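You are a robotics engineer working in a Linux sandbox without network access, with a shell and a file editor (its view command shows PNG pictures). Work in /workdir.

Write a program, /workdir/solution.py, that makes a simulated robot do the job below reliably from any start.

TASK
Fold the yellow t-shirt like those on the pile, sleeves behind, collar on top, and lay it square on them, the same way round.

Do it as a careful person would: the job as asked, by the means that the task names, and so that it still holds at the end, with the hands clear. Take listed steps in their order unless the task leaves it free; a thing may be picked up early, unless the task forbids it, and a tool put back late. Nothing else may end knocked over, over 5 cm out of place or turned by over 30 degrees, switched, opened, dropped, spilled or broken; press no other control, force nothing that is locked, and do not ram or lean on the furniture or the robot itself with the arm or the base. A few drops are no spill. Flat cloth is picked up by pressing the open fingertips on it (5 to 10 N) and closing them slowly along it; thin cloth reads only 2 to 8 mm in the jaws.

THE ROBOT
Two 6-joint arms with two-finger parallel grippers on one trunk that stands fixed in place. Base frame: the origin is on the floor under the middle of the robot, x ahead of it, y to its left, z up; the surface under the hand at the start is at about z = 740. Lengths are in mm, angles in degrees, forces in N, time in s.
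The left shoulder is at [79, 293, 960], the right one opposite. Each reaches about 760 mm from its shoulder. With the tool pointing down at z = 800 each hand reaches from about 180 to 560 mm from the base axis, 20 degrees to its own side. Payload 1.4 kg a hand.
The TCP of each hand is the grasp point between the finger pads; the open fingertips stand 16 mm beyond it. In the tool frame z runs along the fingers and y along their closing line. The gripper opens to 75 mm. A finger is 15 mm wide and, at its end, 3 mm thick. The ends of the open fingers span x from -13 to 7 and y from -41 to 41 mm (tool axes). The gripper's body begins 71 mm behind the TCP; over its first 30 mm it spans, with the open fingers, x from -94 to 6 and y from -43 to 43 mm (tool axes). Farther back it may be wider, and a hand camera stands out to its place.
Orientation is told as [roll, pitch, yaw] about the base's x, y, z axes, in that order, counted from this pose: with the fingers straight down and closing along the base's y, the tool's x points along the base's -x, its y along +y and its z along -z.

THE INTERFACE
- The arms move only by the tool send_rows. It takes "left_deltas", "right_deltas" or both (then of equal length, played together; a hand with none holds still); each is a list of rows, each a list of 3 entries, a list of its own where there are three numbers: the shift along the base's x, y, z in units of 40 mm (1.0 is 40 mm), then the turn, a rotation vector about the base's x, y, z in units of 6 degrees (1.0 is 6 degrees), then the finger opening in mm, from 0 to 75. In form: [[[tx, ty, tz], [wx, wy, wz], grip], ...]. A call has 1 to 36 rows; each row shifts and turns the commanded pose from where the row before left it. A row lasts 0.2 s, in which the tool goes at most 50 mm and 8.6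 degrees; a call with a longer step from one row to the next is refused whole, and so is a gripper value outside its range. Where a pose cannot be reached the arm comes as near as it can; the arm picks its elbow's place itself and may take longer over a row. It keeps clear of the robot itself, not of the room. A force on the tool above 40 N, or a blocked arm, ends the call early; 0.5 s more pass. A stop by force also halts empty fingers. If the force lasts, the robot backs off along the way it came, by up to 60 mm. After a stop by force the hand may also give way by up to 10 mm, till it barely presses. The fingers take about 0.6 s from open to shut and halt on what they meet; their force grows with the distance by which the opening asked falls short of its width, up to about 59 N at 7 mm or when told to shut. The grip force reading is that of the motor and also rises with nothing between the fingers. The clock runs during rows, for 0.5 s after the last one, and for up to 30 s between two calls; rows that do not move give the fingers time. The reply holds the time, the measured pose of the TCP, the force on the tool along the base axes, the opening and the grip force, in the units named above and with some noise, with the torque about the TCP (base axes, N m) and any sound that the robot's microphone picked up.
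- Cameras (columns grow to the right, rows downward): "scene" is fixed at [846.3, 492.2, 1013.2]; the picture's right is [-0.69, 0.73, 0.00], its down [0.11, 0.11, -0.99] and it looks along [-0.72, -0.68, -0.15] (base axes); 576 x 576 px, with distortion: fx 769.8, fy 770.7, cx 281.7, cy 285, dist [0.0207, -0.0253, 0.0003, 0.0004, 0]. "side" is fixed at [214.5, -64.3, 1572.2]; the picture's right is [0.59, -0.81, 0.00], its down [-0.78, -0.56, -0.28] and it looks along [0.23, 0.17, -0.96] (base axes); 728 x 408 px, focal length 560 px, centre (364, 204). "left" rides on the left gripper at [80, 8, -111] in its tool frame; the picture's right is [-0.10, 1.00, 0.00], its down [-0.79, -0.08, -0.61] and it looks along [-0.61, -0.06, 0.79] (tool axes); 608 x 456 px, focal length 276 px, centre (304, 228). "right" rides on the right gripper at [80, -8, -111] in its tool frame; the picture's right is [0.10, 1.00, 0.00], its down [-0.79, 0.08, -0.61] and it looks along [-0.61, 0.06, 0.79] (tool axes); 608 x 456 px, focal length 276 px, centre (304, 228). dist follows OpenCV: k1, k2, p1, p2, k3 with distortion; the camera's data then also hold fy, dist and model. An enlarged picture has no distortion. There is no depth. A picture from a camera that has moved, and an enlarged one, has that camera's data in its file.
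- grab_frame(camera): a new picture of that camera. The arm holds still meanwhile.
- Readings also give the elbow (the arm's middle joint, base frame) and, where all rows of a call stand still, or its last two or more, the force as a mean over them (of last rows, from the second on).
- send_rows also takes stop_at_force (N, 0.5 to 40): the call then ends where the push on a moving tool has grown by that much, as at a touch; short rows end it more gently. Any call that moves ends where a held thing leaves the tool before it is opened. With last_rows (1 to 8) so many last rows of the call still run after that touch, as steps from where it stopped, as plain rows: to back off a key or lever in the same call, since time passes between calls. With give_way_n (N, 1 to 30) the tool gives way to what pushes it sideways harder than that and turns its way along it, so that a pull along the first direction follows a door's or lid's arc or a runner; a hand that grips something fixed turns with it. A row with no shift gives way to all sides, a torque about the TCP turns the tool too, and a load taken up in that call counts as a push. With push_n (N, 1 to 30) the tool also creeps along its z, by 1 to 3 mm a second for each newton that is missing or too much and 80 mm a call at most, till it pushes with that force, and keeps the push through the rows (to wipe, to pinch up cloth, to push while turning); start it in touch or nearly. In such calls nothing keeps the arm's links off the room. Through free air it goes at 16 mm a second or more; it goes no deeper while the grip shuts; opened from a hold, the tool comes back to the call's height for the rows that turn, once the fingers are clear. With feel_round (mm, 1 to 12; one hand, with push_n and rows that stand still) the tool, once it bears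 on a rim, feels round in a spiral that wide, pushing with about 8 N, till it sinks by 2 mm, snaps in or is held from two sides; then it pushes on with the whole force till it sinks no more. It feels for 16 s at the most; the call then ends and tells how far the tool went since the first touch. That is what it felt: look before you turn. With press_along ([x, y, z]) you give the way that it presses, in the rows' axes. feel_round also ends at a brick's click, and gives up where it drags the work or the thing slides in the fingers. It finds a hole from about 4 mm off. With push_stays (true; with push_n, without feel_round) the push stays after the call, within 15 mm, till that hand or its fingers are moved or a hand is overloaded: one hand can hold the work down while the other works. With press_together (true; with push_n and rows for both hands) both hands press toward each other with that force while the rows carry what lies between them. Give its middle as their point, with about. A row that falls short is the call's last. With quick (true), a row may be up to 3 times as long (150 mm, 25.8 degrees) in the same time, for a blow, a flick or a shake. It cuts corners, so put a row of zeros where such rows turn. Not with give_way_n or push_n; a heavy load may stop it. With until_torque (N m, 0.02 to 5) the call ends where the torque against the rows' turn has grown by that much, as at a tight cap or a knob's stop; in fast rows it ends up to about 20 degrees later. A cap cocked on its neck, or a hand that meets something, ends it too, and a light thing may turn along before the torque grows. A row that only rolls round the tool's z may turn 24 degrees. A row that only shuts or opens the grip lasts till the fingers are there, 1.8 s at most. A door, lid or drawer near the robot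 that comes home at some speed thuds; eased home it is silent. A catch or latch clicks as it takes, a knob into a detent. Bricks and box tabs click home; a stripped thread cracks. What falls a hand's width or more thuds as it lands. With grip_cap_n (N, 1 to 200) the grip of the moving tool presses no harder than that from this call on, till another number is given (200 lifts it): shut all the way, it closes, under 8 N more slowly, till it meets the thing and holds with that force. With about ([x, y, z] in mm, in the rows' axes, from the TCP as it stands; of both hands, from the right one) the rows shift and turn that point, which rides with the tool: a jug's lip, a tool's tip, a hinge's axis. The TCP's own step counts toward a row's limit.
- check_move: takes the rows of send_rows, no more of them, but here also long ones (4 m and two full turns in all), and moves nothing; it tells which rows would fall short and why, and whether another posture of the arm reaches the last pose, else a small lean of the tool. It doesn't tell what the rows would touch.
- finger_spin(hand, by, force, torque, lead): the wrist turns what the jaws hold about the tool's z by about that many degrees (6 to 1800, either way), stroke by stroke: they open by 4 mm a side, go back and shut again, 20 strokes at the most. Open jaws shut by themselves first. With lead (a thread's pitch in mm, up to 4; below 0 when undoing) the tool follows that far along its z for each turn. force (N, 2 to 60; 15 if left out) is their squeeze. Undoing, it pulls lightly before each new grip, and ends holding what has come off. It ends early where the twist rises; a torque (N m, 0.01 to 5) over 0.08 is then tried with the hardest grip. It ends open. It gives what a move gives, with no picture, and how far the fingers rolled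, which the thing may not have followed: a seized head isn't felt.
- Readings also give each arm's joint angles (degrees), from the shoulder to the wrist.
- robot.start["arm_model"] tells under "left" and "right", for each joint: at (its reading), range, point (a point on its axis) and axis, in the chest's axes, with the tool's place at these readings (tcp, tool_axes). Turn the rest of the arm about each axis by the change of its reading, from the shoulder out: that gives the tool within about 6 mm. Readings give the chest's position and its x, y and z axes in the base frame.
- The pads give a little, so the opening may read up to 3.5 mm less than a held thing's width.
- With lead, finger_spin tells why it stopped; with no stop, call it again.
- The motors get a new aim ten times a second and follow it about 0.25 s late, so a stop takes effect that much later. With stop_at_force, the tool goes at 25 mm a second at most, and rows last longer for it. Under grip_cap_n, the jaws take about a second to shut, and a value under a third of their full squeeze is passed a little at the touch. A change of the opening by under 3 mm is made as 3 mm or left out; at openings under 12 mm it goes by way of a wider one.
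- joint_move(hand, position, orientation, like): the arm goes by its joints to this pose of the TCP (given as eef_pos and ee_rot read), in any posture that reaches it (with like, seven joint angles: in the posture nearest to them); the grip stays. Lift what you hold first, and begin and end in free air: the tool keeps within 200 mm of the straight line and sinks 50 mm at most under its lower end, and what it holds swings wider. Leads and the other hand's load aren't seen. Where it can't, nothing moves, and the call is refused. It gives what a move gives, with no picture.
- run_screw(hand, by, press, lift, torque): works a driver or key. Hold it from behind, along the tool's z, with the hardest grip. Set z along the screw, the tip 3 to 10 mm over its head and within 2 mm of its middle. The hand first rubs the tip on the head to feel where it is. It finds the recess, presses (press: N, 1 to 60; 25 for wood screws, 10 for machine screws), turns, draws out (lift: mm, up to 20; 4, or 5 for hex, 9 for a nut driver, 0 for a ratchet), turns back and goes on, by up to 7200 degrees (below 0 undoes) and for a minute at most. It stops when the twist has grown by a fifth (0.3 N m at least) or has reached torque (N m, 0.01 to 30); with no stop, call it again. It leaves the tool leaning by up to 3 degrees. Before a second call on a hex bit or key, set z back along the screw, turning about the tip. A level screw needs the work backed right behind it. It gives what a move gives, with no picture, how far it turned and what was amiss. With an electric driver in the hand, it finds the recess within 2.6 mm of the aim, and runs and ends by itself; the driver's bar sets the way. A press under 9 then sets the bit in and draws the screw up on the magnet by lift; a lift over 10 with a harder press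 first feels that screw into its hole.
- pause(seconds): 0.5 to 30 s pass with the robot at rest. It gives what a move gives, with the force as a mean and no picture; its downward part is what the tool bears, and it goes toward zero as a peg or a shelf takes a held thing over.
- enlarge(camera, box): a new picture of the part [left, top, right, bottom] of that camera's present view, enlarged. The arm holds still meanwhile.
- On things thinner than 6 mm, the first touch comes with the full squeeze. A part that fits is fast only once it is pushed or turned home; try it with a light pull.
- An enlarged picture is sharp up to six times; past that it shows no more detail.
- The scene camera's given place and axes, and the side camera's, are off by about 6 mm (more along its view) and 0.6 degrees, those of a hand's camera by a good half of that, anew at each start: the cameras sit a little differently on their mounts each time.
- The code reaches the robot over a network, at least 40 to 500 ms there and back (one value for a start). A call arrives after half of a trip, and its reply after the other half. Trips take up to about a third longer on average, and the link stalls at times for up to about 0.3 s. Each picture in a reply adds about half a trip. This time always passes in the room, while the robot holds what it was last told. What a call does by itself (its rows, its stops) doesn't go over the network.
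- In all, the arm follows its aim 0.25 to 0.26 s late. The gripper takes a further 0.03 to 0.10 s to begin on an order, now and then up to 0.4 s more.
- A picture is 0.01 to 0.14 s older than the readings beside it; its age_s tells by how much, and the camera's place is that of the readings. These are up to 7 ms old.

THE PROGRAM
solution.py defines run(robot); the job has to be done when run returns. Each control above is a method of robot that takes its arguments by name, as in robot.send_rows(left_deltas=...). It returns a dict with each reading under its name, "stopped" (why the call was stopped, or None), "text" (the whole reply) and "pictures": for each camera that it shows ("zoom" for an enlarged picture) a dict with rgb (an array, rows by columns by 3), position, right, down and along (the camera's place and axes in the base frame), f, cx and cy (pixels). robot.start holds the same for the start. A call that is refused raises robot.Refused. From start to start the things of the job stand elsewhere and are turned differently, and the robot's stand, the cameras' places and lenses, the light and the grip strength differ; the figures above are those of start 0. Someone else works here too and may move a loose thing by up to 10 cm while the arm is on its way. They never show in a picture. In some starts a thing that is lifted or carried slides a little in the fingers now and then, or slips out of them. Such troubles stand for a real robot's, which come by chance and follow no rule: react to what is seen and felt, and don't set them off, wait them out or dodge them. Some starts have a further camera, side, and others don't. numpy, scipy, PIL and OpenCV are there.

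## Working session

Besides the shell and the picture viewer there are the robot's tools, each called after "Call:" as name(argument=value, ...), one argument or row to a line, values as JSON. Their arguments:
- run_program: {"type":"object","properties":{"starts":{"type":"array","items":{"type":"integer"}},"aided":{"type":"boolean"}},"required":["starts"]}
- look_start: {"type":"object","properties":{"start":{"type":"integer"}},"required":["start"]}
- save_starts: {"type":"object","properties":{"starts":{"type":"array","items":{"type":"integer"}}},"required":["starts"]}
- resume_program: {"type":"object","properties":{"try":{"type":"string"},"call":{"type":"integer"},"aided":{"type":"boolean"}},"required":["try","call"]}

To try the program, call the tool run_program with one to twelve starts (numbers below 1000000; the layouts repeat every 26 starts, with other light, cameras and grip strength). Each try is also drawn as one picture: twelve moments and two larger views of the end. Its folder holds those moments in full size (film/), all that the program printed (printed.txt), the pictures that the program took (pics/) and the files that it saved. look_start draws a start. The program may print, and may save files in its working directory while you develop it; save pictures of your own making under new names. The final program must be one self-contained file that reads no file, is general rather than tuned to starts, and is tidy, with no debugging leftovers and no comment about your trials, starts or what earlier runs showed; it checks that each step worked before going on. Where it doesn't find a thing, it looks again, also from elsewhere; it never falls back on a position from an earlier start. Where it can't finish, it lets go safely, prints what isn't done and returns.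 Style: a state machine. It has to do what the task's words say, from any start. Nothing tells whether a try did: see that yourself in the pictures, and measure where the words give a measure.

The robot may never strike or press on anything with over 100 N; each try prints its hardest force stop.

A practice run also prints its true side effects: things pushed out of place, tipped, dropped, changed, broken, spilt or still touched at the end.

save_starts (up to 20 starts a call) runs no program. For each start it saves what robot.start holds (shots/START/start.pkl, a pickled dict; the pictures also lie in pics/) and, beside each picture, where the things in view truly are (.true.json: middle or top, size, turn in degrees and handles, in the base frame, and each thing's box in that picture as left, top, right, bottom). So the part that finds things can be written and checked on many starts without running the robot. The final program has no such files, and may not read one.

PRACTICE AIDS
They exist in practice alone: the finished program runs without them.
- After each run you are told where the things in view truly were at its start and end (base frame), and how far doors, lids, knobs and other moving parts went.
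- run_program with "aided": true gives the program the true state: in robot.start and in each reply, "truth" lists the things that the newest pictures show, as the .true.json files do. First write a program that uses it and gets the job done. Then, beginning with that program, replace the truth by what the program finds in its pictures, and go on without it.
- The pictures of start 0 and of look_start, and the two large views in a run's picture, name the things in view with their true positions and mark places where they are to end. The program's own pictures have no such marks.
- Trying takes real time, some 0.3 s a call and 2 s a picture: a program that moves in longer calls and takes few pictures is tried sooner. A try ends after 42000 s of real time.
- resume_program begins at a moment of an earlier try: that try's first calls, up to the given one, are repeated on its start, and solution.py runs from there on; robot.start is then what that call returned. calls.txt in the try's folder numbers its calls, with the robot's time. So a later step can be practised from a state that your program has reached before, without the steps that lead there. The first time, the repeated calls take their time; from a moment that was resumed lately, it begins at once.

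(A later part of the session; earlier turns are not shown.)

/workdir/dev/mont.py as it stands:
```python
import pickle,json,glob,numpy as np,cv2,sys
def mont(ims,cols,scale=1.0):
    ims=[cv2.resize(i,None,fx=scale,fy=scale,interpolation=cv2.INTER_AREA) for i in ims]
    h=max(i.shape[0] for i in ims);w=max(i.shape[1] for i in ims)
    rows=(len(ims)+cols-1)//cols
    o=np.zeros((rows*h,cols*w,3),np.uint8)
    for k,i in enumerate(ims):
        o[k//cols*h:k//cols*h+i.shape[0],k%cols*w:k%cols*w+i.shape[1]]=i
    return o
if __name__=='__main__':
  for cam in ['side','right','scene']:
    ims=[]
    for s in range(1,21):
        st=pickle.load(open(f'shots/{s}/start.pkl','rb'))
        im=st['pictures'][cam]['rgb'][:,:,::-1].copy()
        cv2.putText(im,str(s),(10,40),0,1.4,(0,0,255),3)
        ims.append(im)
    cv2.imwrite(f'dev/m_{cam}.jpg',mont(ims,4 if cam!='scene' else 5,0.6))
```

View /workdir/dev/m_side.jpg

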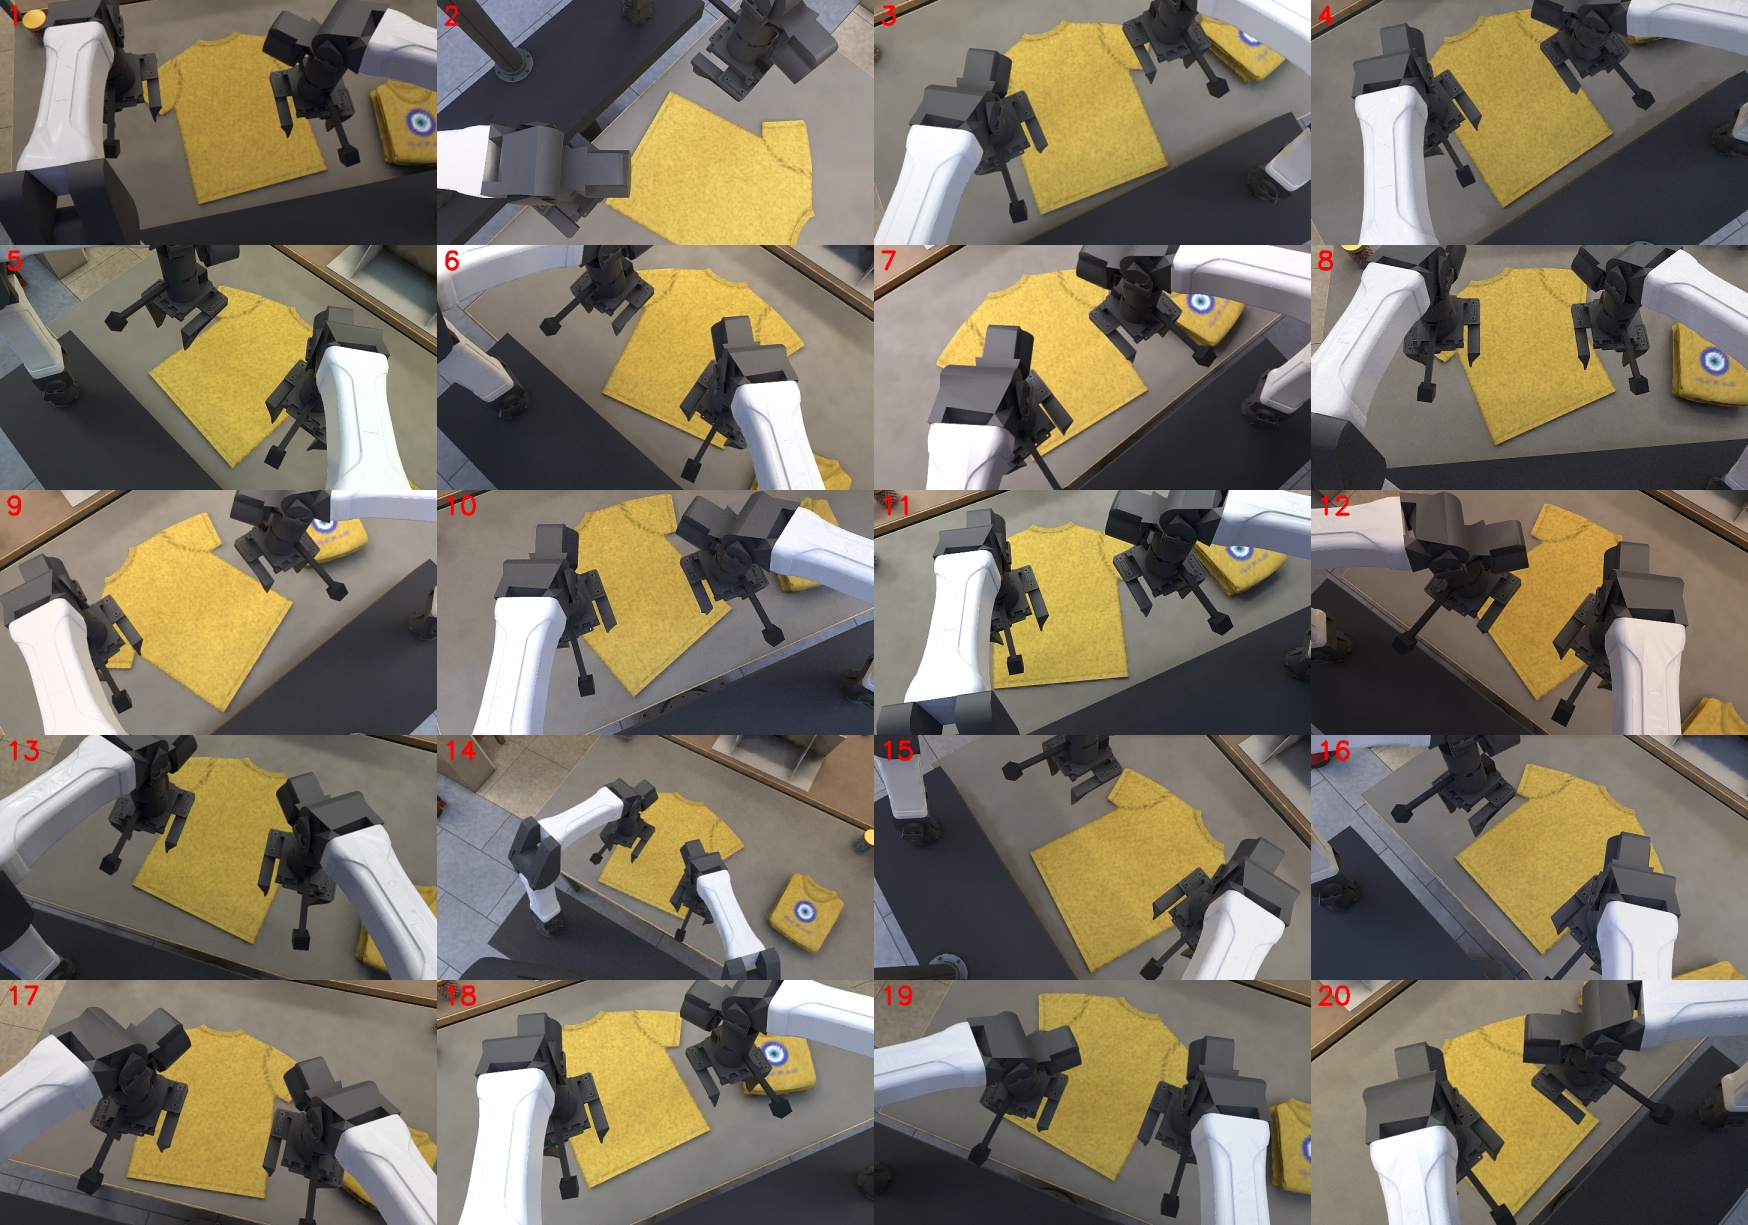

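View /workdir/dev/m_right.jpg

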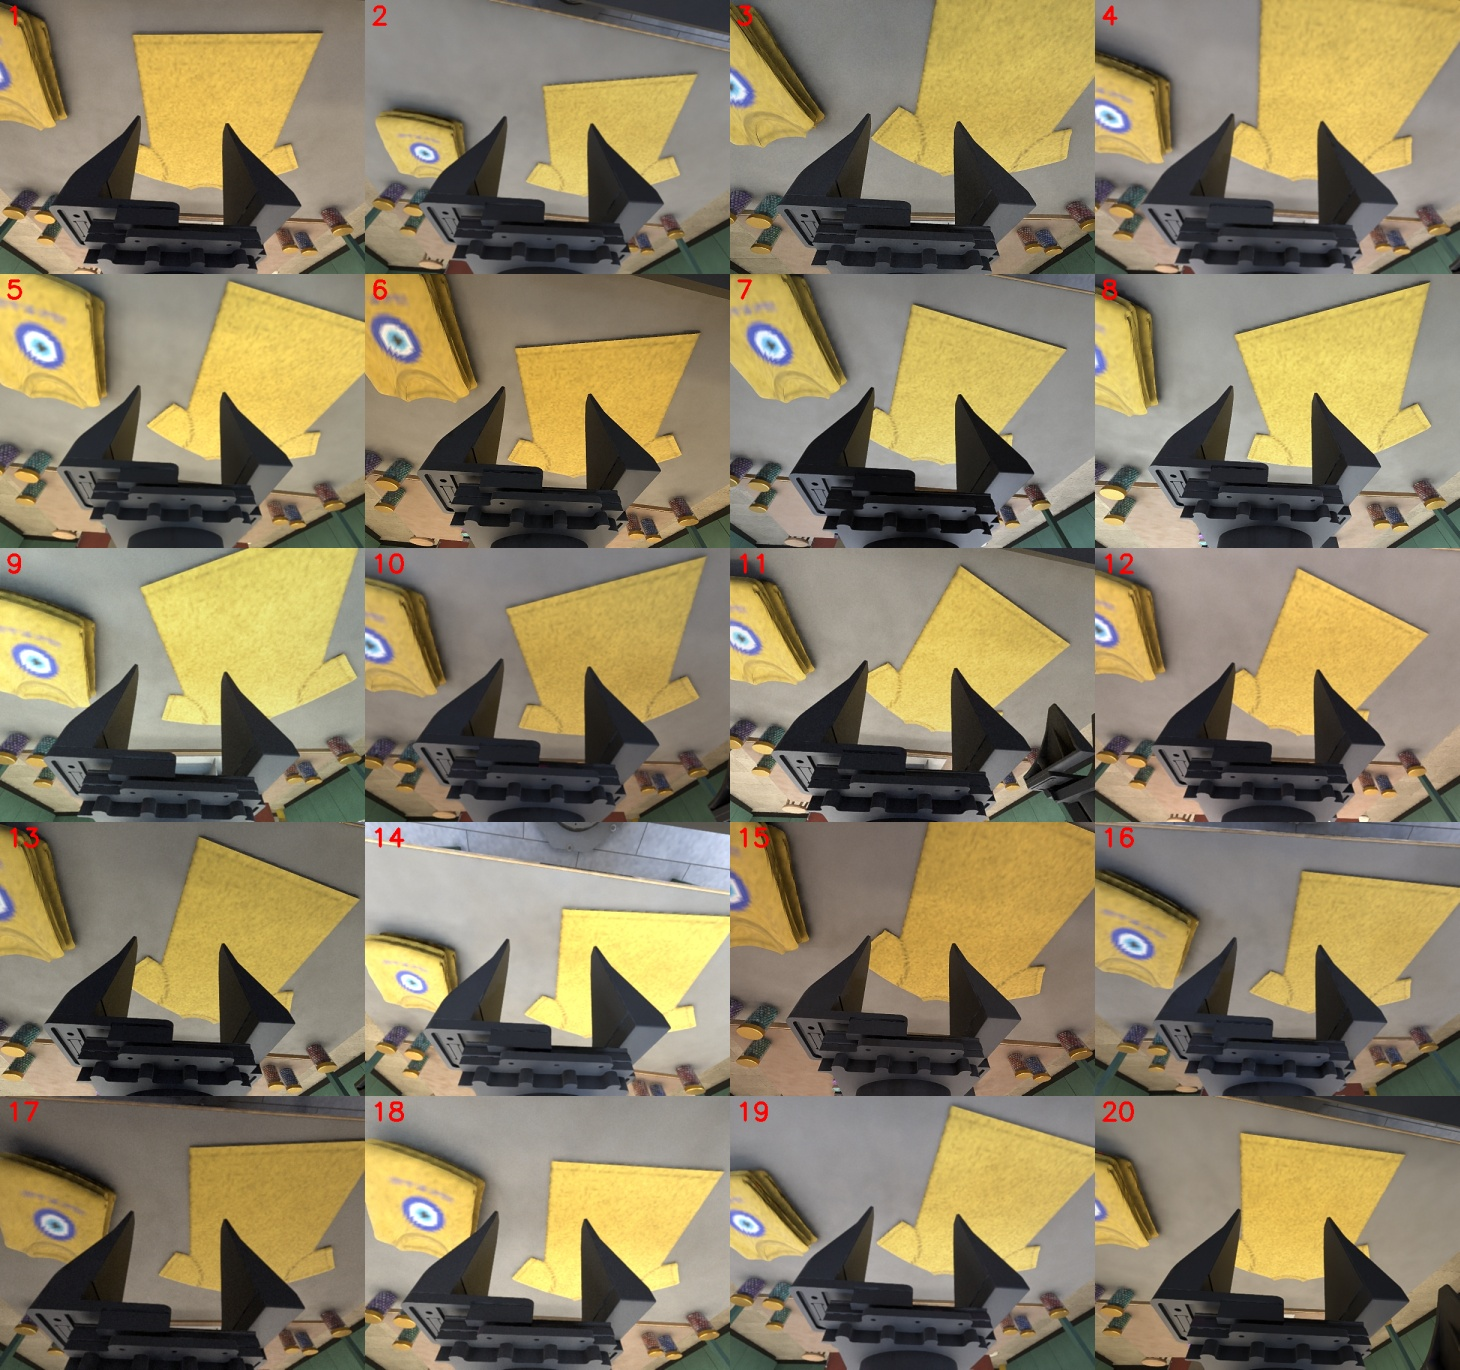

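View /workdir/dev/m_scene.jpg

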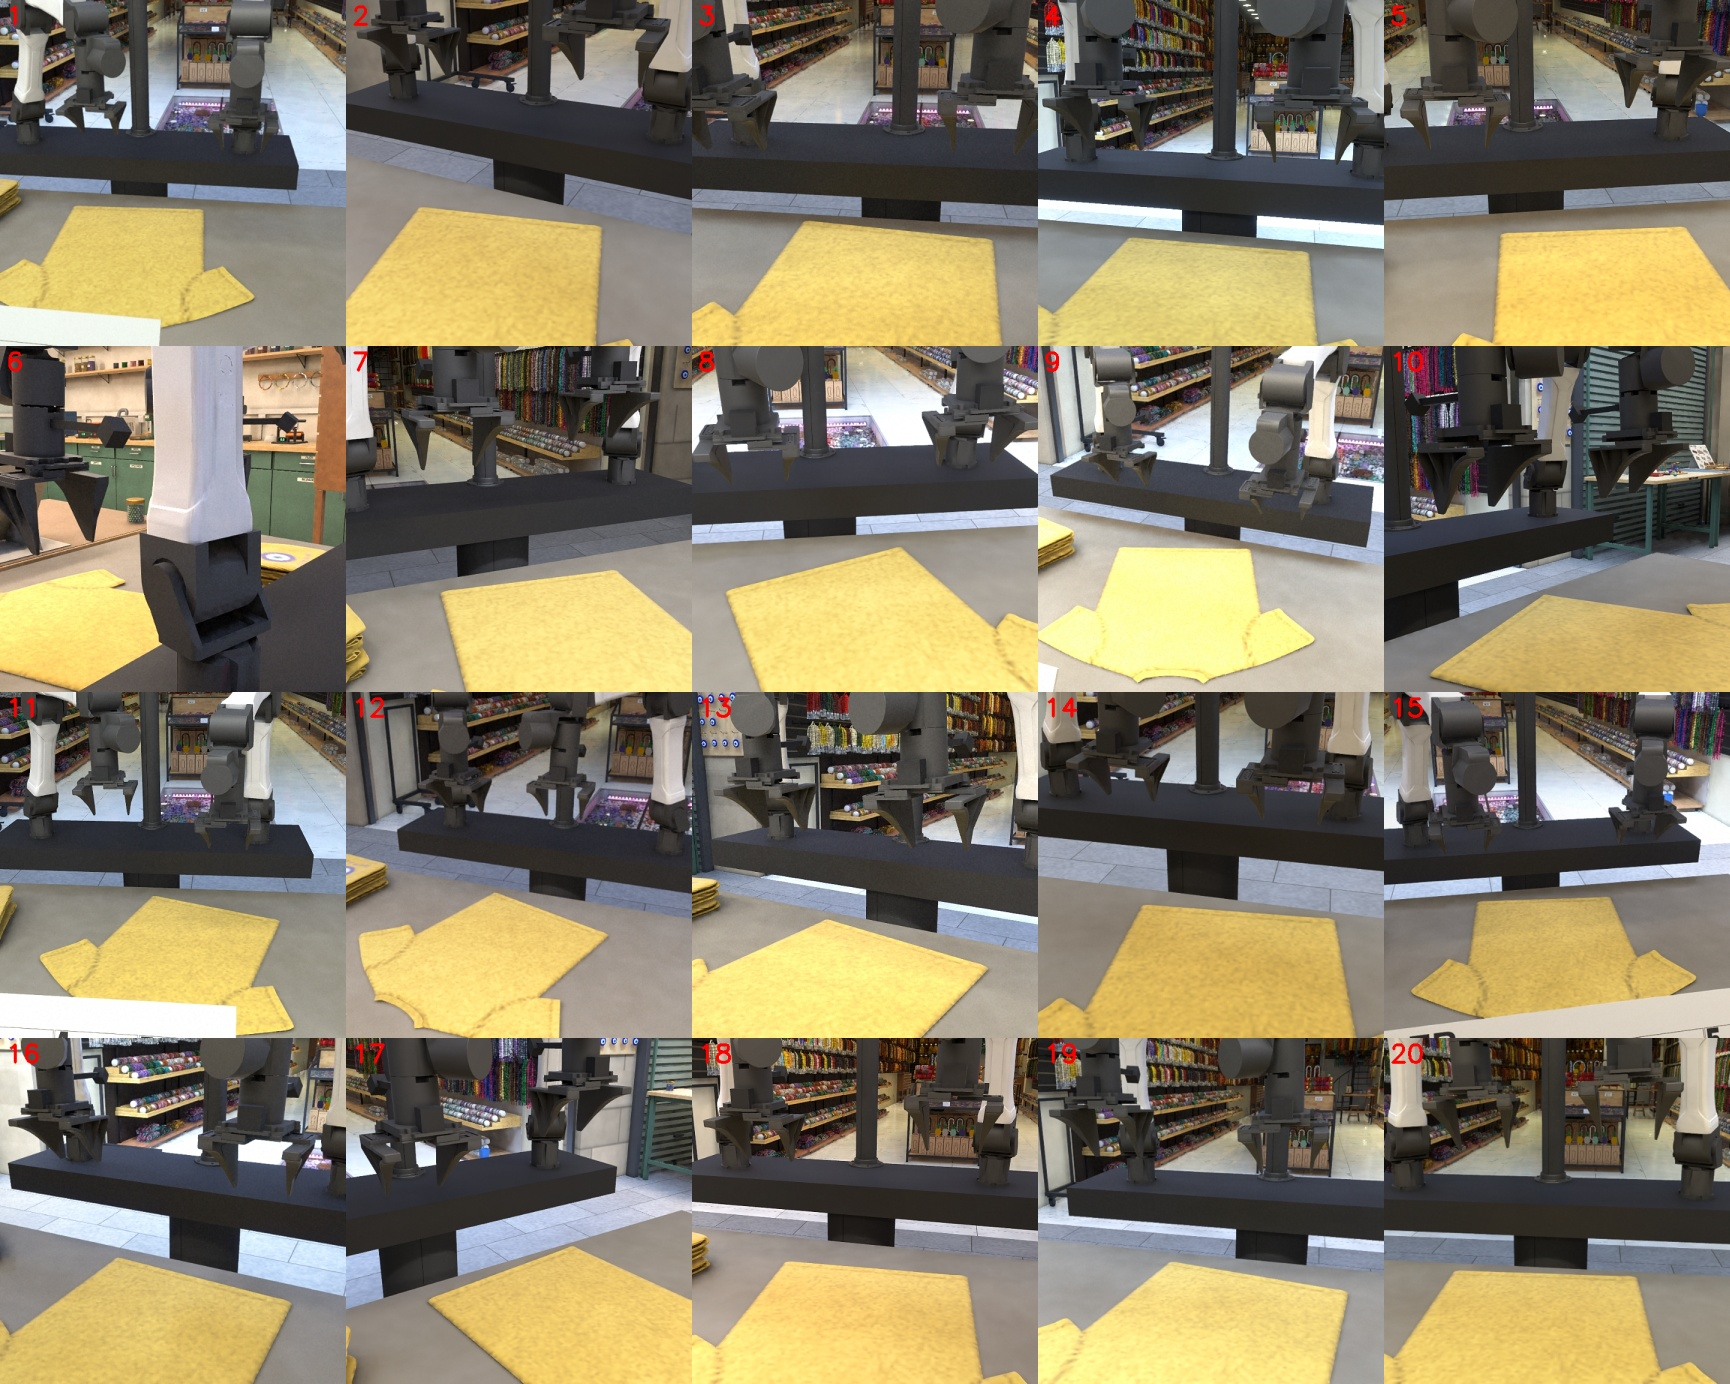

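```bash
cd /workdir; cat > solution.py <<'E'
import numpy as np, time, os, sys, json
from scipy.spatial.transform import Rotation as Rot
R0=np.diag([-1.,1,-1])
def pose(r,h):
    return np.array(r[h+'_eef_pos'],float), Rot.from_euler('xyz',r[h+'_ee_rot'],degrees=True)
def run(robot):
    print(os.getcwd(), os.listdir('.'), sys.version)
    print([m for m in dir(robot) if not m.startswith('_')])
    S={'r':robot.start}
    cmd={h:list(pose(robot.start,h)) for h in ('left','right')}
    def call(name,**k):
        t=time.time()
        r=getattr(robot,name)(**k)
        print('---',name,{a:b for a,b in k.items() if 'deltas' not in a},'real %.1f'%(time.time()-t),list(r.get('pictures',{})))
        print(r['text'])
        if 'left_eef_pos' in r:S['r']=r
        return r
    def go(h,p,e,g,n,**k):
        R=Rot.from_euler('xyz',e,degrees=True)
        d=(np.array(p)-cmd[h][0])/n/40; w=(R*cmd[h][1].inv()).as_rotvec(degrees=True)/n/6
        cmd[h]=[np.array(p,float),R]
        print('CMD',h,p,e)
        return call('send_rows',**{h+'_deltas':[[d.tolist(),w.tolist(),g]]*n},**k)
    t=[x for x in robot.start['truth'] if 'corners' in x] if isinstance(robot.start['truth'],list) else None
    print(robot.start['truth'])
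    go('right',[300,-330,950],[0,0,0],75,8)
    r=call('grab_frame',camera='right')
    print(r.keys())
    go('left',[300,120,800],[0,0,8],75,8)
    call('grab_frame',camera='left')
    go('left',[300,120,765],[0,0,8],75,4)
    go('left',[300,120,765],[0,0,8],75,8,push_n=7)
    rows=[[[0,0,0],[0,0,0],g] for g in np.linspace(70,0,10).tolist()+[0,0]]
    call('send_rows',left_deltas=rows,push_n=7)
    call('grab_frame',camera='left')
    call('enlarge',camera='scene',box=[288,288,576,576])
    r=call('send_rows',left_deltas=[[[0,-0.1,0.4],[0,0,0],0]]*6)
    call('grab_frame',camera='scene')
    r=call('grab_frame',camera='side')
    print(r['truth'])
    r=call('send_rows',left_deltas=[[[0,-0.4,-0.3],[0,0,0],0]]*6)
    call('grab_frame',camera='scene')
    r=call('send_rows',left_deltas=[[[0,0,0],[0,0,0],30]]*3+[[[0,0.3,0.6],[0,0,0],30]]*8)
    call('grab_frame',camera='scene')
    r=call('grab_frame',camera='side')
    print(r['truth'])
E
```

```text
(no output)
```

Call:
run_program(
  starts=[0],
  aided=true,
)

```text
start 0: the program ran to its end; ended at 36 s after 17 calls; force stops 0; side effects: none; picture: runs/004_start0/film.png
truly, at the start (base frame, mm): yellow t-shirt middle [519.0, 19.0, 742.0], its own corners (two of the hem, then the upper outer ends) [[313.0, -179.0, 742.0], [266.0, 151.0, 742.0], [597.0, 285.0, 743.0], [668.0, -215.0, 743.0]], the middle of its top edge [720.0, 47.0, 742.0], 100% lying open; folded yellow t-shirt middle [456.0, -316.0, 792.0], turned -99.0 degrees; folded yellow t-shirt middle [458.0, -329.0, 771.0], turned -98.0 degrees; folded yellow t-shirt middle [464.0, -325.0, 750.0], turned -100.0 degrees
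truly, at the end (base frame, mm): yellow t-shirt middle [488.0, 14.0, 745.0], its own corners (two of the hem, then the upper outer ends) [[277.0, -153.0, 742.0], [272.0, 28.0, 753.0], [522.0, 253.0, 742.0], [631.0, -204.0, 742.0]], the middle of its top edge [691.0, 57.0, 742.0], 85% lying open; folded yellow t-shirt middle [456.0, -316.0, 792.0], turned -99.0 degrees; folded yellow t-shirt middle [458.0, -329.0, 771.0], turned -98.0 degrees; folded yellow t-shirt middle [464.0, -325.0, 750.0], turned -100.0 degrees

clock: 30.4
left_eef_pos: [296.4, 4.7, 772.7]
left_ee_rot: [-0.3, 0.4, 7.1]
left_ft_force: [-1.8, 1.7, 1.2]
left_wrist_torque: [-0.03, 0.05, -0.08]
left_finger_gap: 3.6
left_gripper_force: 58.9
left_joint angles: [45.8, 41.8, 0.0, 96.8, 41.4, 89.5, 52.9]
left_elbow: [197.0, 160.0, 1156.9]
right_eef_pos: [299.6, -330.1, 947.8]
right_ee_rot: [0.1, 0.9, -0.6]
right_ft_force: [3.5, -0.9, 1.2]
right_wrist_torque: [0.0, 0.02, -0.02]
right_finger_gap: 75.0
right_gripper_force: 0.0
right_joint angles: [-6.2, 4.2, 0.0, 107.7, 69.0, 89.9, -5.6]
right_elbow: [99.0, -303.9, 1222.8]
left joints allow a turn about the tool's z of: [180.0, -60.0]
chest position: [-0.1, -0.1, 960.2]
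chest axes: [[1.0, 0.0, 0.0], [0.0, 1.0, 0.0], [0.0, 0.0, 1.0]]
--- grab_frame {'camera': 'scene'} real 6.0 ['scene']
taken
--- send_rows {} real 20.2 []
clock: 34.3
left_eef_pos: [302.9, 90.2, 947.0]
left_ee_rot: [-0.5, 0.0, 8.6]
left_ft_force: [-0.4, -0.3, -1.2]
left_wrist_torque: [-0.07, -0.05, 0.03]
left_finger_gap: 29.7
left_gripper_force: 0.1
left_joint angles: [35.2, 17.4, 0.0, 92.0, 70.3, 89.7, 43.8]
left_elbow: [141.1, 242.9, 1212.2]
right_eef_pos: [299.6, -330.1, 947.8]
right_ee_rot: [0.1, 0.9, -0.6]
right_ft_force: [2.8, -1.1, 1.3]
right_wrist_torque: [-0.03, 0.03, -0.01]
right_finger_gap: 75.0
right_gripper_force: 0.0
right_joint angles: [-6.2, 4.2, 0.0, 107.7, 69.0, 89.9, -5.6]
right_elbow: [99.0, -303.9, 1222.8]
left joints allow a turn about the tool's z of: [170.0, -70.0]
chest position: [-0.1, -0.1, 960.2]
chest axes: [[1.0, 0.0, 0.0], [0.0, 1.0, 0.0], [0.0, 0.0, 1.0]]
--- grab_frame {'camera': 'scene'} real 1.0 ['scene']
taken
--- grab_frame {'camera': 'side'} real 0.7 ['side']
taken
[{'name': 'yellow t-shirt', 'centre': [488.0, 14.0, 745.0], 'corners': [[277.0, -153.0, 742.0], [622.0, -212.0, 743.0], [697.0, 114.0, 742.0], [510.0, 255.0, 743.0]], 'top_z': 776.0, 'own_corners': [[277.0, -153.0, 742.0], [272.0, 28.0, 753.0], [522.0, 253.0, 742.0], [631.0, -204.0, 742.0]], 'lies_open': 0.85, 'neck': [691.0, 57.0, 742.0]}, {'name': 'folded yellow t-shirt', 'centre': [456.0, -316.0, 792.0], 'size': [189.0, 229.0, 21.0], 'yaw': -99.0, 'tilt': 0, 'foot_top_z': [782.0, 802.0]}, {'name': 'folded yellow t-shirt', 'centre': [458.0, -329.0, 771.0], 'size': [189.0, 229.0, 21.0], 'yaw': -98.0, 'tilt': 0, 'foot_top_z': [758.0, 783.0]}, {'name': 'folded yellow t-shirt', 'centre': [464.0, -325.0, 750.0], 'size': [189.0, 229.0, 21.0], 'yaw': -100.0, 'tilt': 0, 'foot_top_z':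 [738.0, 762.0]}]
```

```bash
cd /workdir; ls -R runs/004_start0; cat runs/004_start0/calls.txt; grep -v -E "^(right_|chest|left_elbow|left joints)" runs/004_start0/printed.txt | cut -c1-600
```

```text
runs/004_start0:
calls.txt
film
film.png
pics
printed.txt
solution.py

runs/004_start0/film:
00_0s.png
01_6s.png
02_6s.png
03_24s.png
04_24s.png
05_27s.png
06_27s.png
07_31s.png
08_31s.png
09_35s.png
10_35s.png
11_36s.png

runs/004_start0/pics:
000_left.json
000_left.png
000_right.json
000_right.png
000_scene.json
000_scene.png
000_side.json
000_side.png
002_right.json
002_right.png
005_left.json
005_left.png
010_left.json
010_left.png
011_zoom.json
011_zoom.png
013_scene.json
013_scene.png
014_side.json
014_side.png
016_scene.json
016_scene.png
018_scene.json
018_scene.png
019_side.json
019_side.png
1 2.3 s send_rows
2 2.8 s grab_frame
3 5.6 s send_rows
4 6.0 s grab_frame
5 7.9 s send_rows
6 10.4 s send_rows
7 23.7 s send_rows
8 24.1 s grab_frame
9 24.7 s enlarge
10 27.0 s send_rows
11 27.4 s grab_frame
12 28.1 s grab_frame
13 30.4 s send_rows
14 30.8 s grab_frame
15 34.3 s send_rows
16 34.7 s grab_frame
17 35.4 s grab_frame
/workdir/runs/004_start0 ['.link', 'solution.py', 'printed.txt', 'pics'] 3.13.15 (main, Aug  5 2026, 12:25:43) [GCC 15.3.0]
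['Refused', 'start']
[{'name': 'yellow t-shirt', 'centre': [519.0, 19.0, 742.0], 'corners': [[266.0, 151.0, 742.0], [313.0, -179.0, 742.0], [668.0, -215.0, 743.0], [597.0, 285.0, 743.0]], 'top_z': 748.0, 'own_corners': [[313.0, -179.0, 742.0], [266.0, 151.0, 742.0], [597.0, 285.0, 743.0], [668.0, -215.0, 743.0]], 'lies_open': 1.0, 'neck': [720.0, 47.0, 742.0]}, {'name': 'folded yellow t-shirt', 'centre': [456.0, -316.0, 792.0], 'size': [189.0, 229.0, 21.0], 'yaw': -99.0, 'tilt': 0, 'foot_top_z': [782.0, 802.0]}, {'name': 'folded yellow t-shirt', 'centre': [458.0, -329.0, 771.0], 'size': [189.0, 229.0, 21.0], 'yaw'
CMD right [300, -330, 950] [0, 0, 0]
--- send_rows {} real 1.6 []
clock: 2.3
left_eef_pos: [355.5, 172.6, 951.8]
left_ee_rot: [-0.3, -0.4, -0.4]
left_ft_force: [-0.1, -0.5, -0.4]
left_wrist_torque: [0.01, 0.0, -0.03]
left_finger_gap: 75.0
left_gripper_force: 0.1
left_joint angles: [20.5, 19.7, 0.0, 87.8, 72.1, 89.9, 20.2]
right joints allow a turn about the tool's z of: [130.0, -120.0]
--- grab_frame {'camera': 'right'} real 0.7 ['right']
taken
dict_keys(['stopped', 'text', 'taken', 'truth', 'pictures'])
CMD left [300, 120, 800] [0, 0, 8]
--- send_rows {} real 1.9 []
clock: 5.6
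left_eef_pos: [300.8, 120.4, 807.1]
left_ee_rot: [-0.3, 0.0, 7.1]
left_ft_force: [0.1, 0.9, 1.0]
left_wrist_torque: [-0.02, 0.07, -0.05]
left_finger_gap: 75.0
left_gripper_force: 0.0
left_joint angles: [31.3, 25.0, 0.0, 115.8, 39.0, 89.7, 38.5]
--- grab_frame {'camera': 'left'} real 0.9 ['left']
taken
CMD left [300, 120, 765] [0, 0, 8]
--- send_rows {} real 1.3 []
clock: 7.9
left_eef_pos: [302.5, 119.0, 773.6]
left_ee_rot: [-0.5, -0.1, 7.8]
left_ft_force: [-0.3, 0.7, 2.0]
left_wrist_torque: [0.04, 0.03, -0.02]
left_finger_gap: 75.0
left_gripper_force: 0.1
left_joint angles: [31.3, 29.9, 0.0, 117.6, 32.0, 89.7, 39.1]
CMD left [300, 120, 765] [0, 0, 8]
--- send_rows {'push_n': 7} real 12.8 []
clock: 10.4
left_eef_pos: [303.0, 118.0, 757.6]
left_ee_rot: [-0.6, -0.2, 7.8]
left_ft_force: [0.1, 1.9, 8.0]
left_mean force: [-0.03, 0.57, 3.54]
left_wrist_torque: [-0.14, -0.02, -0.02]
left_finger_gap: 75.0
left_gripper_force: 0.0
left_joint angles: [31.4, 32.6, 0.0, 118.2, 28.7, 89.7, 39.2]
--- send_rows {'push_n': 7} real 115.0 []
clock: 23.7
left_eef_pos: [307.4, 106.6, 756.9]
left_ee_rot: [-3.9, -0.3, 7.8]
left_ft_force: [0.0, -0.8, 8.6]
left_mean force: [-0.21, 0.17, 8.77]
left_wrist_torque: [-0.05, -0.03, 0.0]
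left_finger_gap: 5.7
left_gripper_force: 8.3
left_joint angles: [31.4, 32.7, 0.0, 118.2, 26.3, 87.2, 39.3]
--- grab_frame {'camera': 'left'} real 4.1 ['left']
taken
--- enlarge {'camera': 'scene', 'box': [288, 288, 576, 576]} real 5.6 ['zoom']
2.01 times; it has an f, cx and cy of its own
--- send_rows {} real 22.6 []
clock: 27.0
left_eef_pos: [300.8, 96.2, 830.1]
left_ee_rot: [-0.8, 0.3, 7.3]
left_ft_force: [0.5, 1.0, -2.6]
left_wrist_torque: [-0.1, -0.03, -0.03]
left_finger_gap: 3.6
left_gripper_force: 59.0
left_joint angles: [34.5, 24.5, 0.0, 110.4, 44.9, 89.2, 41.8]
--- grab_frame {'camera': 'scene'} real 4.9 ['scene']
taken
--- grab_frame {'camera': 'side'} real 8.0 ['side']
taken
[{'name': 'yellow t-shirt', 'centre': [493.0, 29.0, 751.0], 'corners': [[276.0, -146.0, 742.0], [621.0, -213.0, 743.0], [704.0, 111.0, 742.0], [281.0, 123.0, 827.0]], 'top_z': 839.0, 'own_corners': [[276.0, -146.0, 742.0], [276.0, 116.0, 818.0], [562.0, 283.0, 742.0], [631.0, -205.0, 743.0]], 'lies_open': 0.96, 'neck': [694.0, 55.0, 742.0]}, {'name': 'folded yellow t-shirt', 'centre': [456.0, -316.0, 792.0], 'size': [189.0, 229.0, 21.0], 'yaw': -99.0, 'tilt': 0, 'foot_top_z': [782.0, 802.0]}, {'name': 'folded yellow t-shirt', 'centre': [458.0, -329.0, 771.0], 'size': [189.0, 229.0, 21.0], 'yaw
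--- send_rows {} real 25.5 []
clock: 30.4
left_eef_pos: [296.4, 4.7, 772.7]
left_ee_rot: [-0.3, 0.4, 7.1]
left_ft_force: [-1.8, 1.7, 1.2]
left_wrist_torque: [-0.03, 0.05, -0.08]
left_finger_gap: 3.6
left_gripper_force: 58.9
left_joint angles: [45.8, 41.8, 0.0, 96.8, 41.4, 89.5, 52.9]
--- grab_frame {'camera': 'scene'} real 6.0 ['scene']
taken
--- send_rows {} real 20.2 []
clock: 34.3
left_eef_pos: [302.9, 90.2, 947.0]
left_ee_rot: [-0.5, 0.0, 8.6]
left_ft_force: [-0.4, -0.3, -1.2]
left_wrist_torque: [-0.07, -0.05, 0.03]
left_finger_gap: 29.7
left_gripper_force: 0.1
left_joint angles: [35.2, 17.4, 0.0, 92.0, 70.3, 89.7, 43.8]
--- grab_frame {'camera': 'scene'} real 1.0 ['scene']
taken
--- grab_frame {'camera': 'side'} real 0.7 ['side']
taken
[{'name': 'yellow t-shirt', 'centre': [488.0, 14.0, 745.0], 'corners': [[277.0, -153.0, 742.0], [622.0, -212.0, 743.0], [697.0, 114.0, 742.0], [510.0, 255.0, 743.0]], 'top_z': 776.0, 'own_corners': [[277.0, -153.0, 742.0], [272.0, 28.0, 753.0], [522.0, 253.0, 742.0], [631.0, -204.0, 742.0]], 'lies_open': 0.85, 'neck': [691.0, 57.0, 742.0]}, {'name': 'folded yellow t-shirt', 'centre': [456.0, -316.0, 792.0], 'size': [189.0, 229.0, 21.0], 'yaw': -99.0, 'tilt': 0, 'foot_top_z': [782.0, 802.0]}, {'name': 'folded yellow t-shirt', 'centre': [458.0, -329.0, 771.0], 'size': [189.0, 229.0, 21.0], 'yaw'
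```

View /workdir/runs/004_start0/film.png

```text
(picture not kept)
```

```bash
cd /workdir; cat > dev/show.py <<'E'
import sys,glob,cv2,os
sys.path.insert(0,'/workdir/dev')
from mont import mont
out,cols,scale=sys.argv[1],int(sys.argv[2]),float(sys.argv[3])
ims=[]
for f in sys.argv[4:]:
    im=cv2.imread(f)
    cv2.putText(im,os.path.basename(f)[:-4],(6,24),0,0.8,(0,0,255),2)
    ims.append(im)
cv2.imwrite(out,mont(ims,cols,scale),[cv2.IMWRITE_JPEG_QUALITY,88])
E
cd runs/004_start0/pics; python3 /workdir/dev/show.py /workdir/dev/v.jpg 3 0.85 002_right.png 005_left.png 010_left.png 011_zoom.png 013_scene.png 016_scene.png 018_scene.png 014_side.png 019_side.png; cat 011_zoom.json
```

```text
{"position": [846.3, 492.2, 1013.2], "right": [-0.6887, 0.7251, 0.0], "down": [0.1123, 0.1067, -0.9879], "along": [-0.7163, -0.6804, -0.1549], "f": 1543.7, "cx": -12.6, "cy": -5.7, "age_s": 0.034}
```

View /workdir/dev/v.jpg

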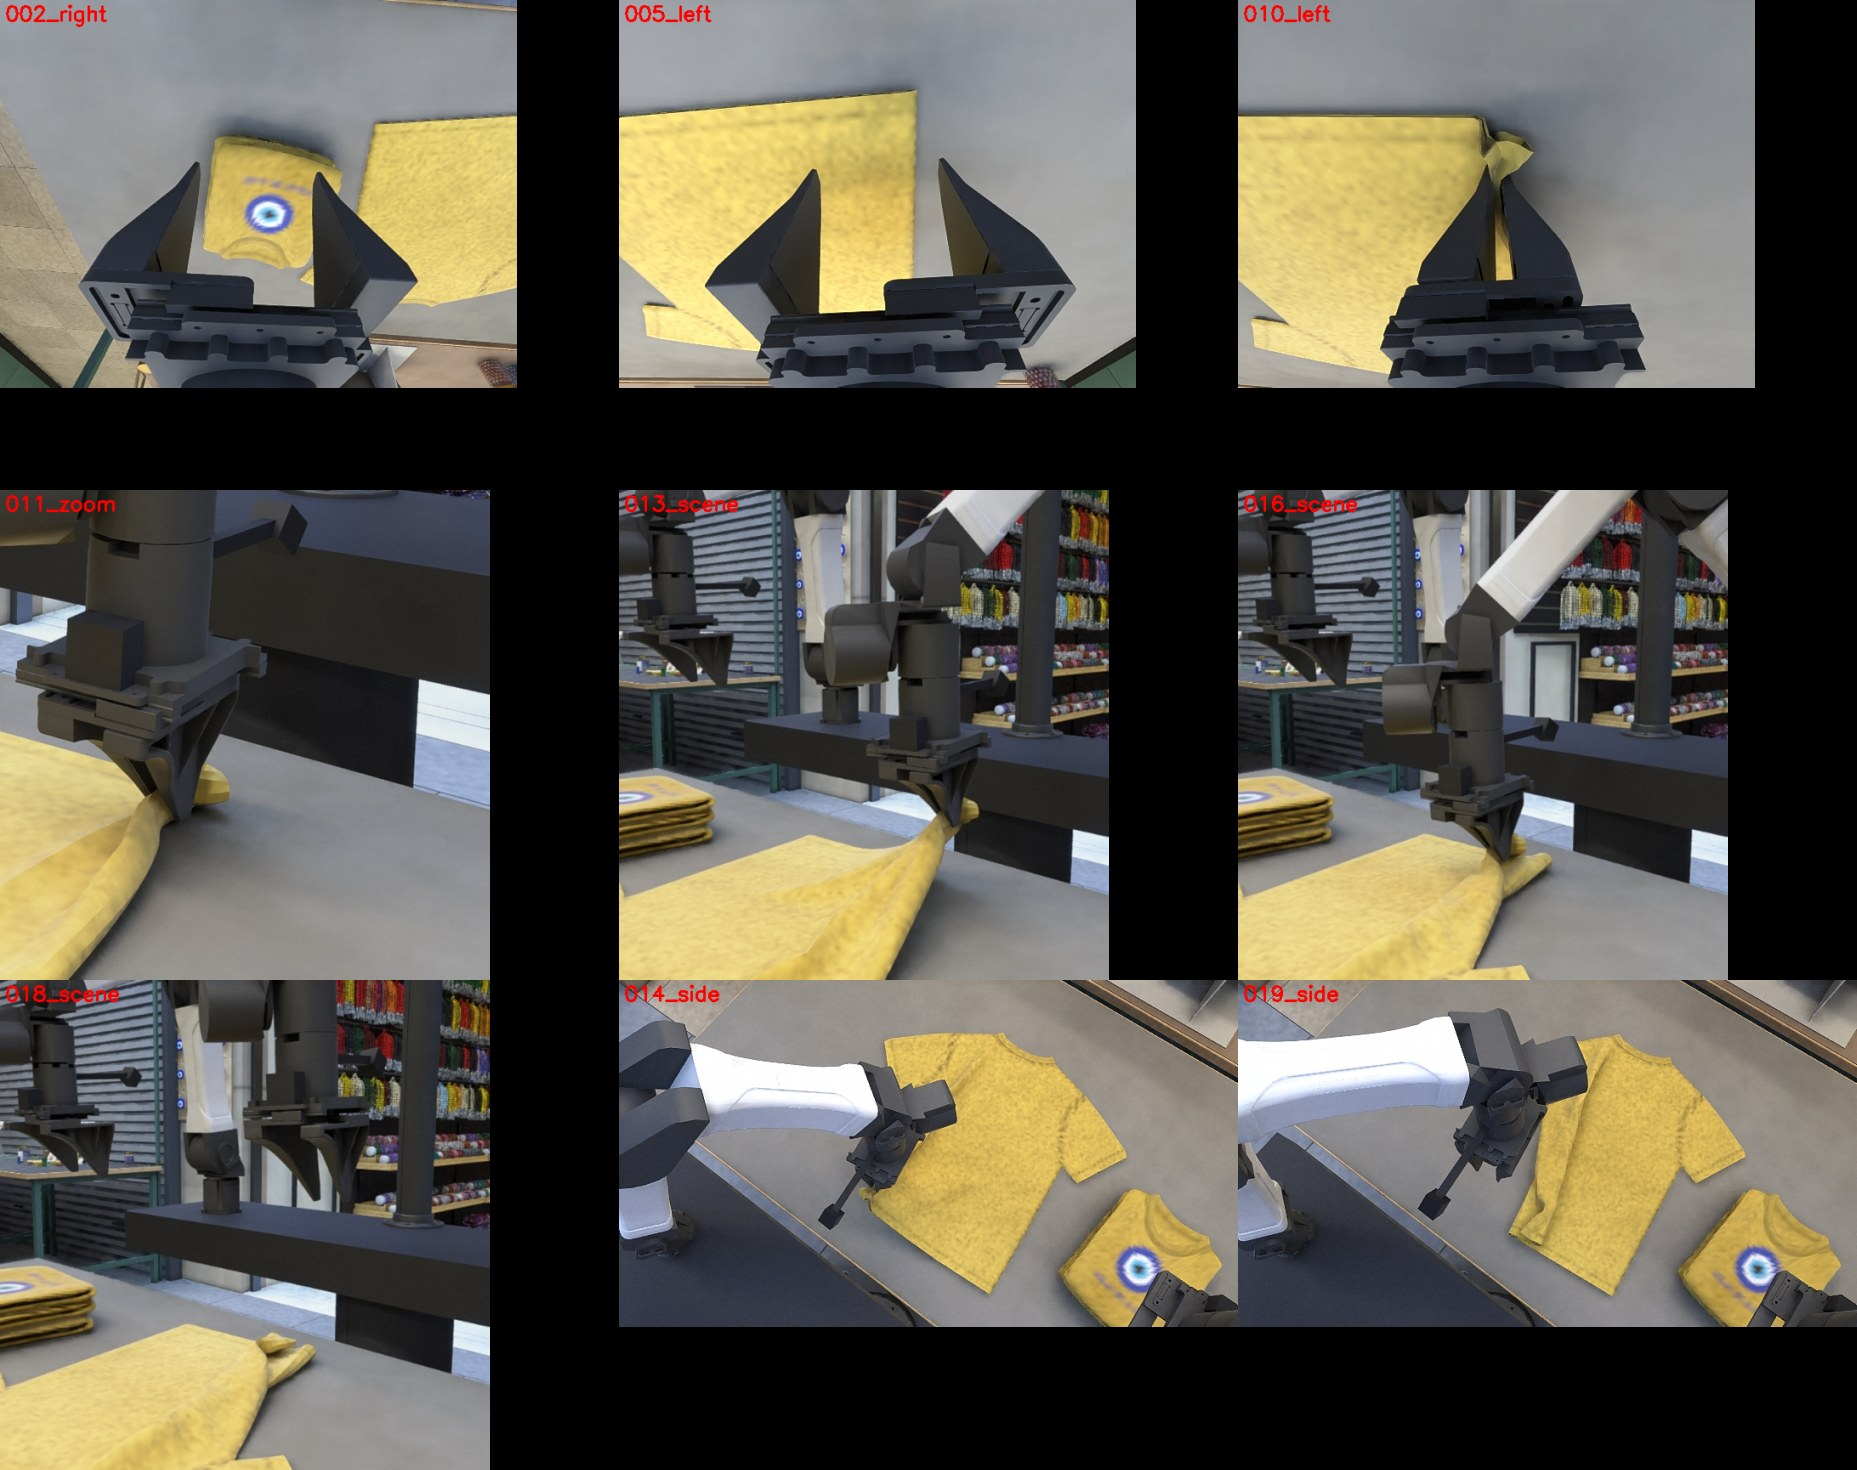

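```bash
cd /workdir; cat > dev/kin.py <<'E'
import numpy as np, pickle
from scipy.spatial.transform import Rotation as Rot
R0=np.diag([-1.,1,-1])
IDX=[0,1,3,4,5,6]
def rotm(a,t):
    x,y,z=a;c=np.cos(t);s=np.sin(t);C=1-c
    return np.array([[c+x*x*C,x*y*C-z*s,x*z*C+y*s],[y*x*C+z*s,c+y*y*C,y*z*C-x*s],[z*x*C-y*s,z*y*C+x*s,c+z*z*C]])
class Kin:
    def __init__(s,st,h):
        m=st['arm_model'][h]; c=np.array(st['chest position'])
        s.at=np.array(m['at'])[IDX]; s.rng=np.array(m['range'])[IDX]
        s.pt=np.array(m['point'])[IDX]+c; s.ax=np.array(m['axis'])[IDX]; s.ax/=np.linalg.norm(s.ax,axis=1)[:,None]
        s.tcp=np.array(m['tcp'])+c; s.R=Rot.from_matrix(np.array(m['tool_axes']).T).as_matrix()
    def fk(s,q,full=False):
        R=np.eye(3);t=np.zeros(3);P=[];A=[]
        for i in range(6):
            P.append(R@s.pt[i]+t);A.append(R@s.ax[i])
            r=rotm(s.ax[i],np.radians(q[i]-s.at[i]))
            t=t+R@(s.pt[i]-r@s.pt[i]);R=R@r
        if full:return R@s.tcp+t,R@s.R,np.array(P),np.array(A)
        return R@s.tcp+t,R@s.R
    def ik(s,p,R,q0=None,it=60,margin=2):
        q=np.array(s.at if q0 is None else q0,float)
        for _ in range(it):
            pp,RR,P,A=s.fk(q,True)
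            e=np.r_[p-pp,200*Rot.from_matrix(R@RR.T).as_rotvec()]
            if np.linalg.norm(e)<0.2:break
            J=np.c_[np.cross(A,pp-P),200*A].T
            dq=np.degrees(J.T@np.linalg.solve(J@J.T+100*np.eye(6),e))
            dq*=min(1,15/np.abs(dq).max())
            q=np.clip(q+dq,s.rng[:,0]+margin,s.rng[:,1]-margin)
        return q,np.linalg.norm(e)
def E(r,p,y): return Rot.from_euler('xyz',[r,p,y],degrees=True).as_matrix()@R0
if __name__=='__main__':
    st=pickle.load(open('/workdir/shots/0/start.pkl','rb'))
    k=Kin(st,'left')
    print(k.fk([45.8,41.8,96.8,41.4,89.5,52.9]), E(-0.3,0.4,7.1))
    np.set_printoptions(precision=0,suppress=True,linewidth=200)
    print('min forward pitch for left hand, yaw 0, z=758')
    ys=range(-200,351,50);print('    ',list(ys))
    for x in range(180,760,40):
        row=[]
        for y in ys:
            r=-1
            for t in range(0,61,5):
                q,e=k.ik(np.array([x,y,758.]),E(0,-t,0))
                if e<1 and q[2]>22: r=t;break
            row.append(r)
        print(x,np.array(row))
    print(k.ik(np.array([520,300,758.]),E(0,0,0)),k.ik(np.array([540,300,758.]),E(0,0,0)))
E
python3 dev/kin.py
cat > dev/tpl.py <<'E'
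import pickle,json,numpy as np,cv2
def proj(c,P):
    d=np.asarray(P,float)-c['position'];z=d@c['along']
    return np.stack([c['cx']+c['f']*(d@c['right'])/z,c['cy']+c['f']*(d@c['down'])/z],-1)
from mont import mont
ims=[]
for s in [9,15,3,0]:
    st=pickle.load(open(f'/workdir/shots/{s}/start.pkl','rb'))
    t=json.load(open(f'/workdir/shots/{s}/pics/000_side.true.json'))['things'][0]
    c=np.array(t['own_corners']);h=(c[0]+c[1])/2;u=np.array(t['neck'])-h;u/=np.linalg.norm(u);v=np.array([-u[1],u[0],0])
    V,U=np.meshgrid(np.arange(300,-300,-0.75),np.arange(500,-40,-0.75))
    P=h+U[...,None]*u+V[...,None]*v
    cam=st['pictures']['side'];q=proj(cam,P).astype(np.float32)
    im=cv2.remap(cam['rgb'][:,:,::-1],q[...,0],q[...,1],cv2.INTER_CUBIC)
    for a in range(-250,251,50): cv2.line(im,(int((300-a)/.75),0),(int((300-a)/.75),720),(255,0,0),1)
    for a in range(0,451,50): cv2.line(im,(0,int((500-a)/.75)),(800,int((500-a)/.75)),(255,0,0),1)
    for p in list(c)+[np.array(t['neck'])]:
        cv2.circle(im,(int((300-(p-h)@v)/.75),int((500-(p-h)@u)/.75)),4,(0,0,255),-1);print(s,(p-h)@u,(p-h)@v)
    ims.append(im)
cv2.imwrite('/workdir/dev/v.jpg',mont(ims,2,1))
E
cd dev; python3 tpl.py
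```

```text
(array([296.1159797 ,   4.62091616, 772.86006313]), array([[-0.99231481, -0.12358374, -0.00619438],
       [-0.12354708,  0.99232063, -0.00598987],
       [ 0.00688706, -0.00517854, -0.99996287]])) [[-0.99230776 -0.12363606 -0.00628046]
 [-0.12359846  0.99231382 -0.0060587 ]
 [ 0.00698126 -0.00523584 -0.99996192]]
min forward pitch for left hand, yaw 0, z=758
     [-200, -150, -100, -50, 0, 50, 100, 150, 200, 250, 300, 350]
180 [0 0 0 0 0 0 0 0 0 0 0 0]
220 [5 0 0 0 0 0 0 0 0 0 0 0]
260 [15  0  0  0  0  0  0  0  0  0  0  0]
300 [25  0  0  0  0  0  0  0  0  0  0  0]
340 [35 10  0  0  0  0  0  0  0  0  0  0]
380 [40 20  5  0  0  0  0  0  0  0  0  0]
420 [50 30 15  5  0  0  0  0  0  0  0  0]
460 [55 40 25 10  5  0  0  0  0  0  0  0]
500 [-1 45 35 20 15  5  0  0  0  0  0  0]
540 [-1 55 40 30 20 15 10  5  0  0  0  0]
580 [-1 -1 50 40 30 25 20 15 10 10 10 10]
620 [-1 -1 -1 50 40 35 30 25 20 20 20 20]
660 [-1 -1 -1 60 50 45 40 35 30 30 30 30]
700 [-1 -1 -1 -1 -1 55 50 45 40 40 40 40]
740 [-1 -1 -1 -1 -1 -1 60 55 50 50 50 50]
(array([-0., 66., 54., 60., 90., -0.]), np.float64(0.10091606586778518)) (array([-0., 74., 37., 69., 90., -0.]), np.float64(0.12397227357835419))
9 0.24478301852233578 -166.82682662351954
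9 -0.24478301852233578 166.82682662351954
9 346.8172200431051 251.5851066370432
9 346.07423158688437 -253.14595835515036
9 434.0578878444671 -1.7208456881689926e-15
15 -0.08852879170584348 -166.42263116130883
15 0.08852879170584348 166.42263116130883
15 346.02455504111214 252.08630924467184
15 346.8316616875732 -252.59908640182516
15 434.88676687156163 2.275957200481571e-15
3 -0.19793140574554277 -166.58919779853258
3 0.19793140574554277 166.58919779853258
3 347.34430027571415 251.6444655977447
3 346.1682194811098 -253.18879086815468
3 434.4939585310709 -4.440892098500626e-15
0 0.11902017308598625 -166.66504082799847
0 -0.11902017308598625 166.66504082799847
0 346.4067763250527 252.90234343731362
0 346.5574202156253 -252.113475430193
0 434.8002414902733 2.3314683517128287e-15
```

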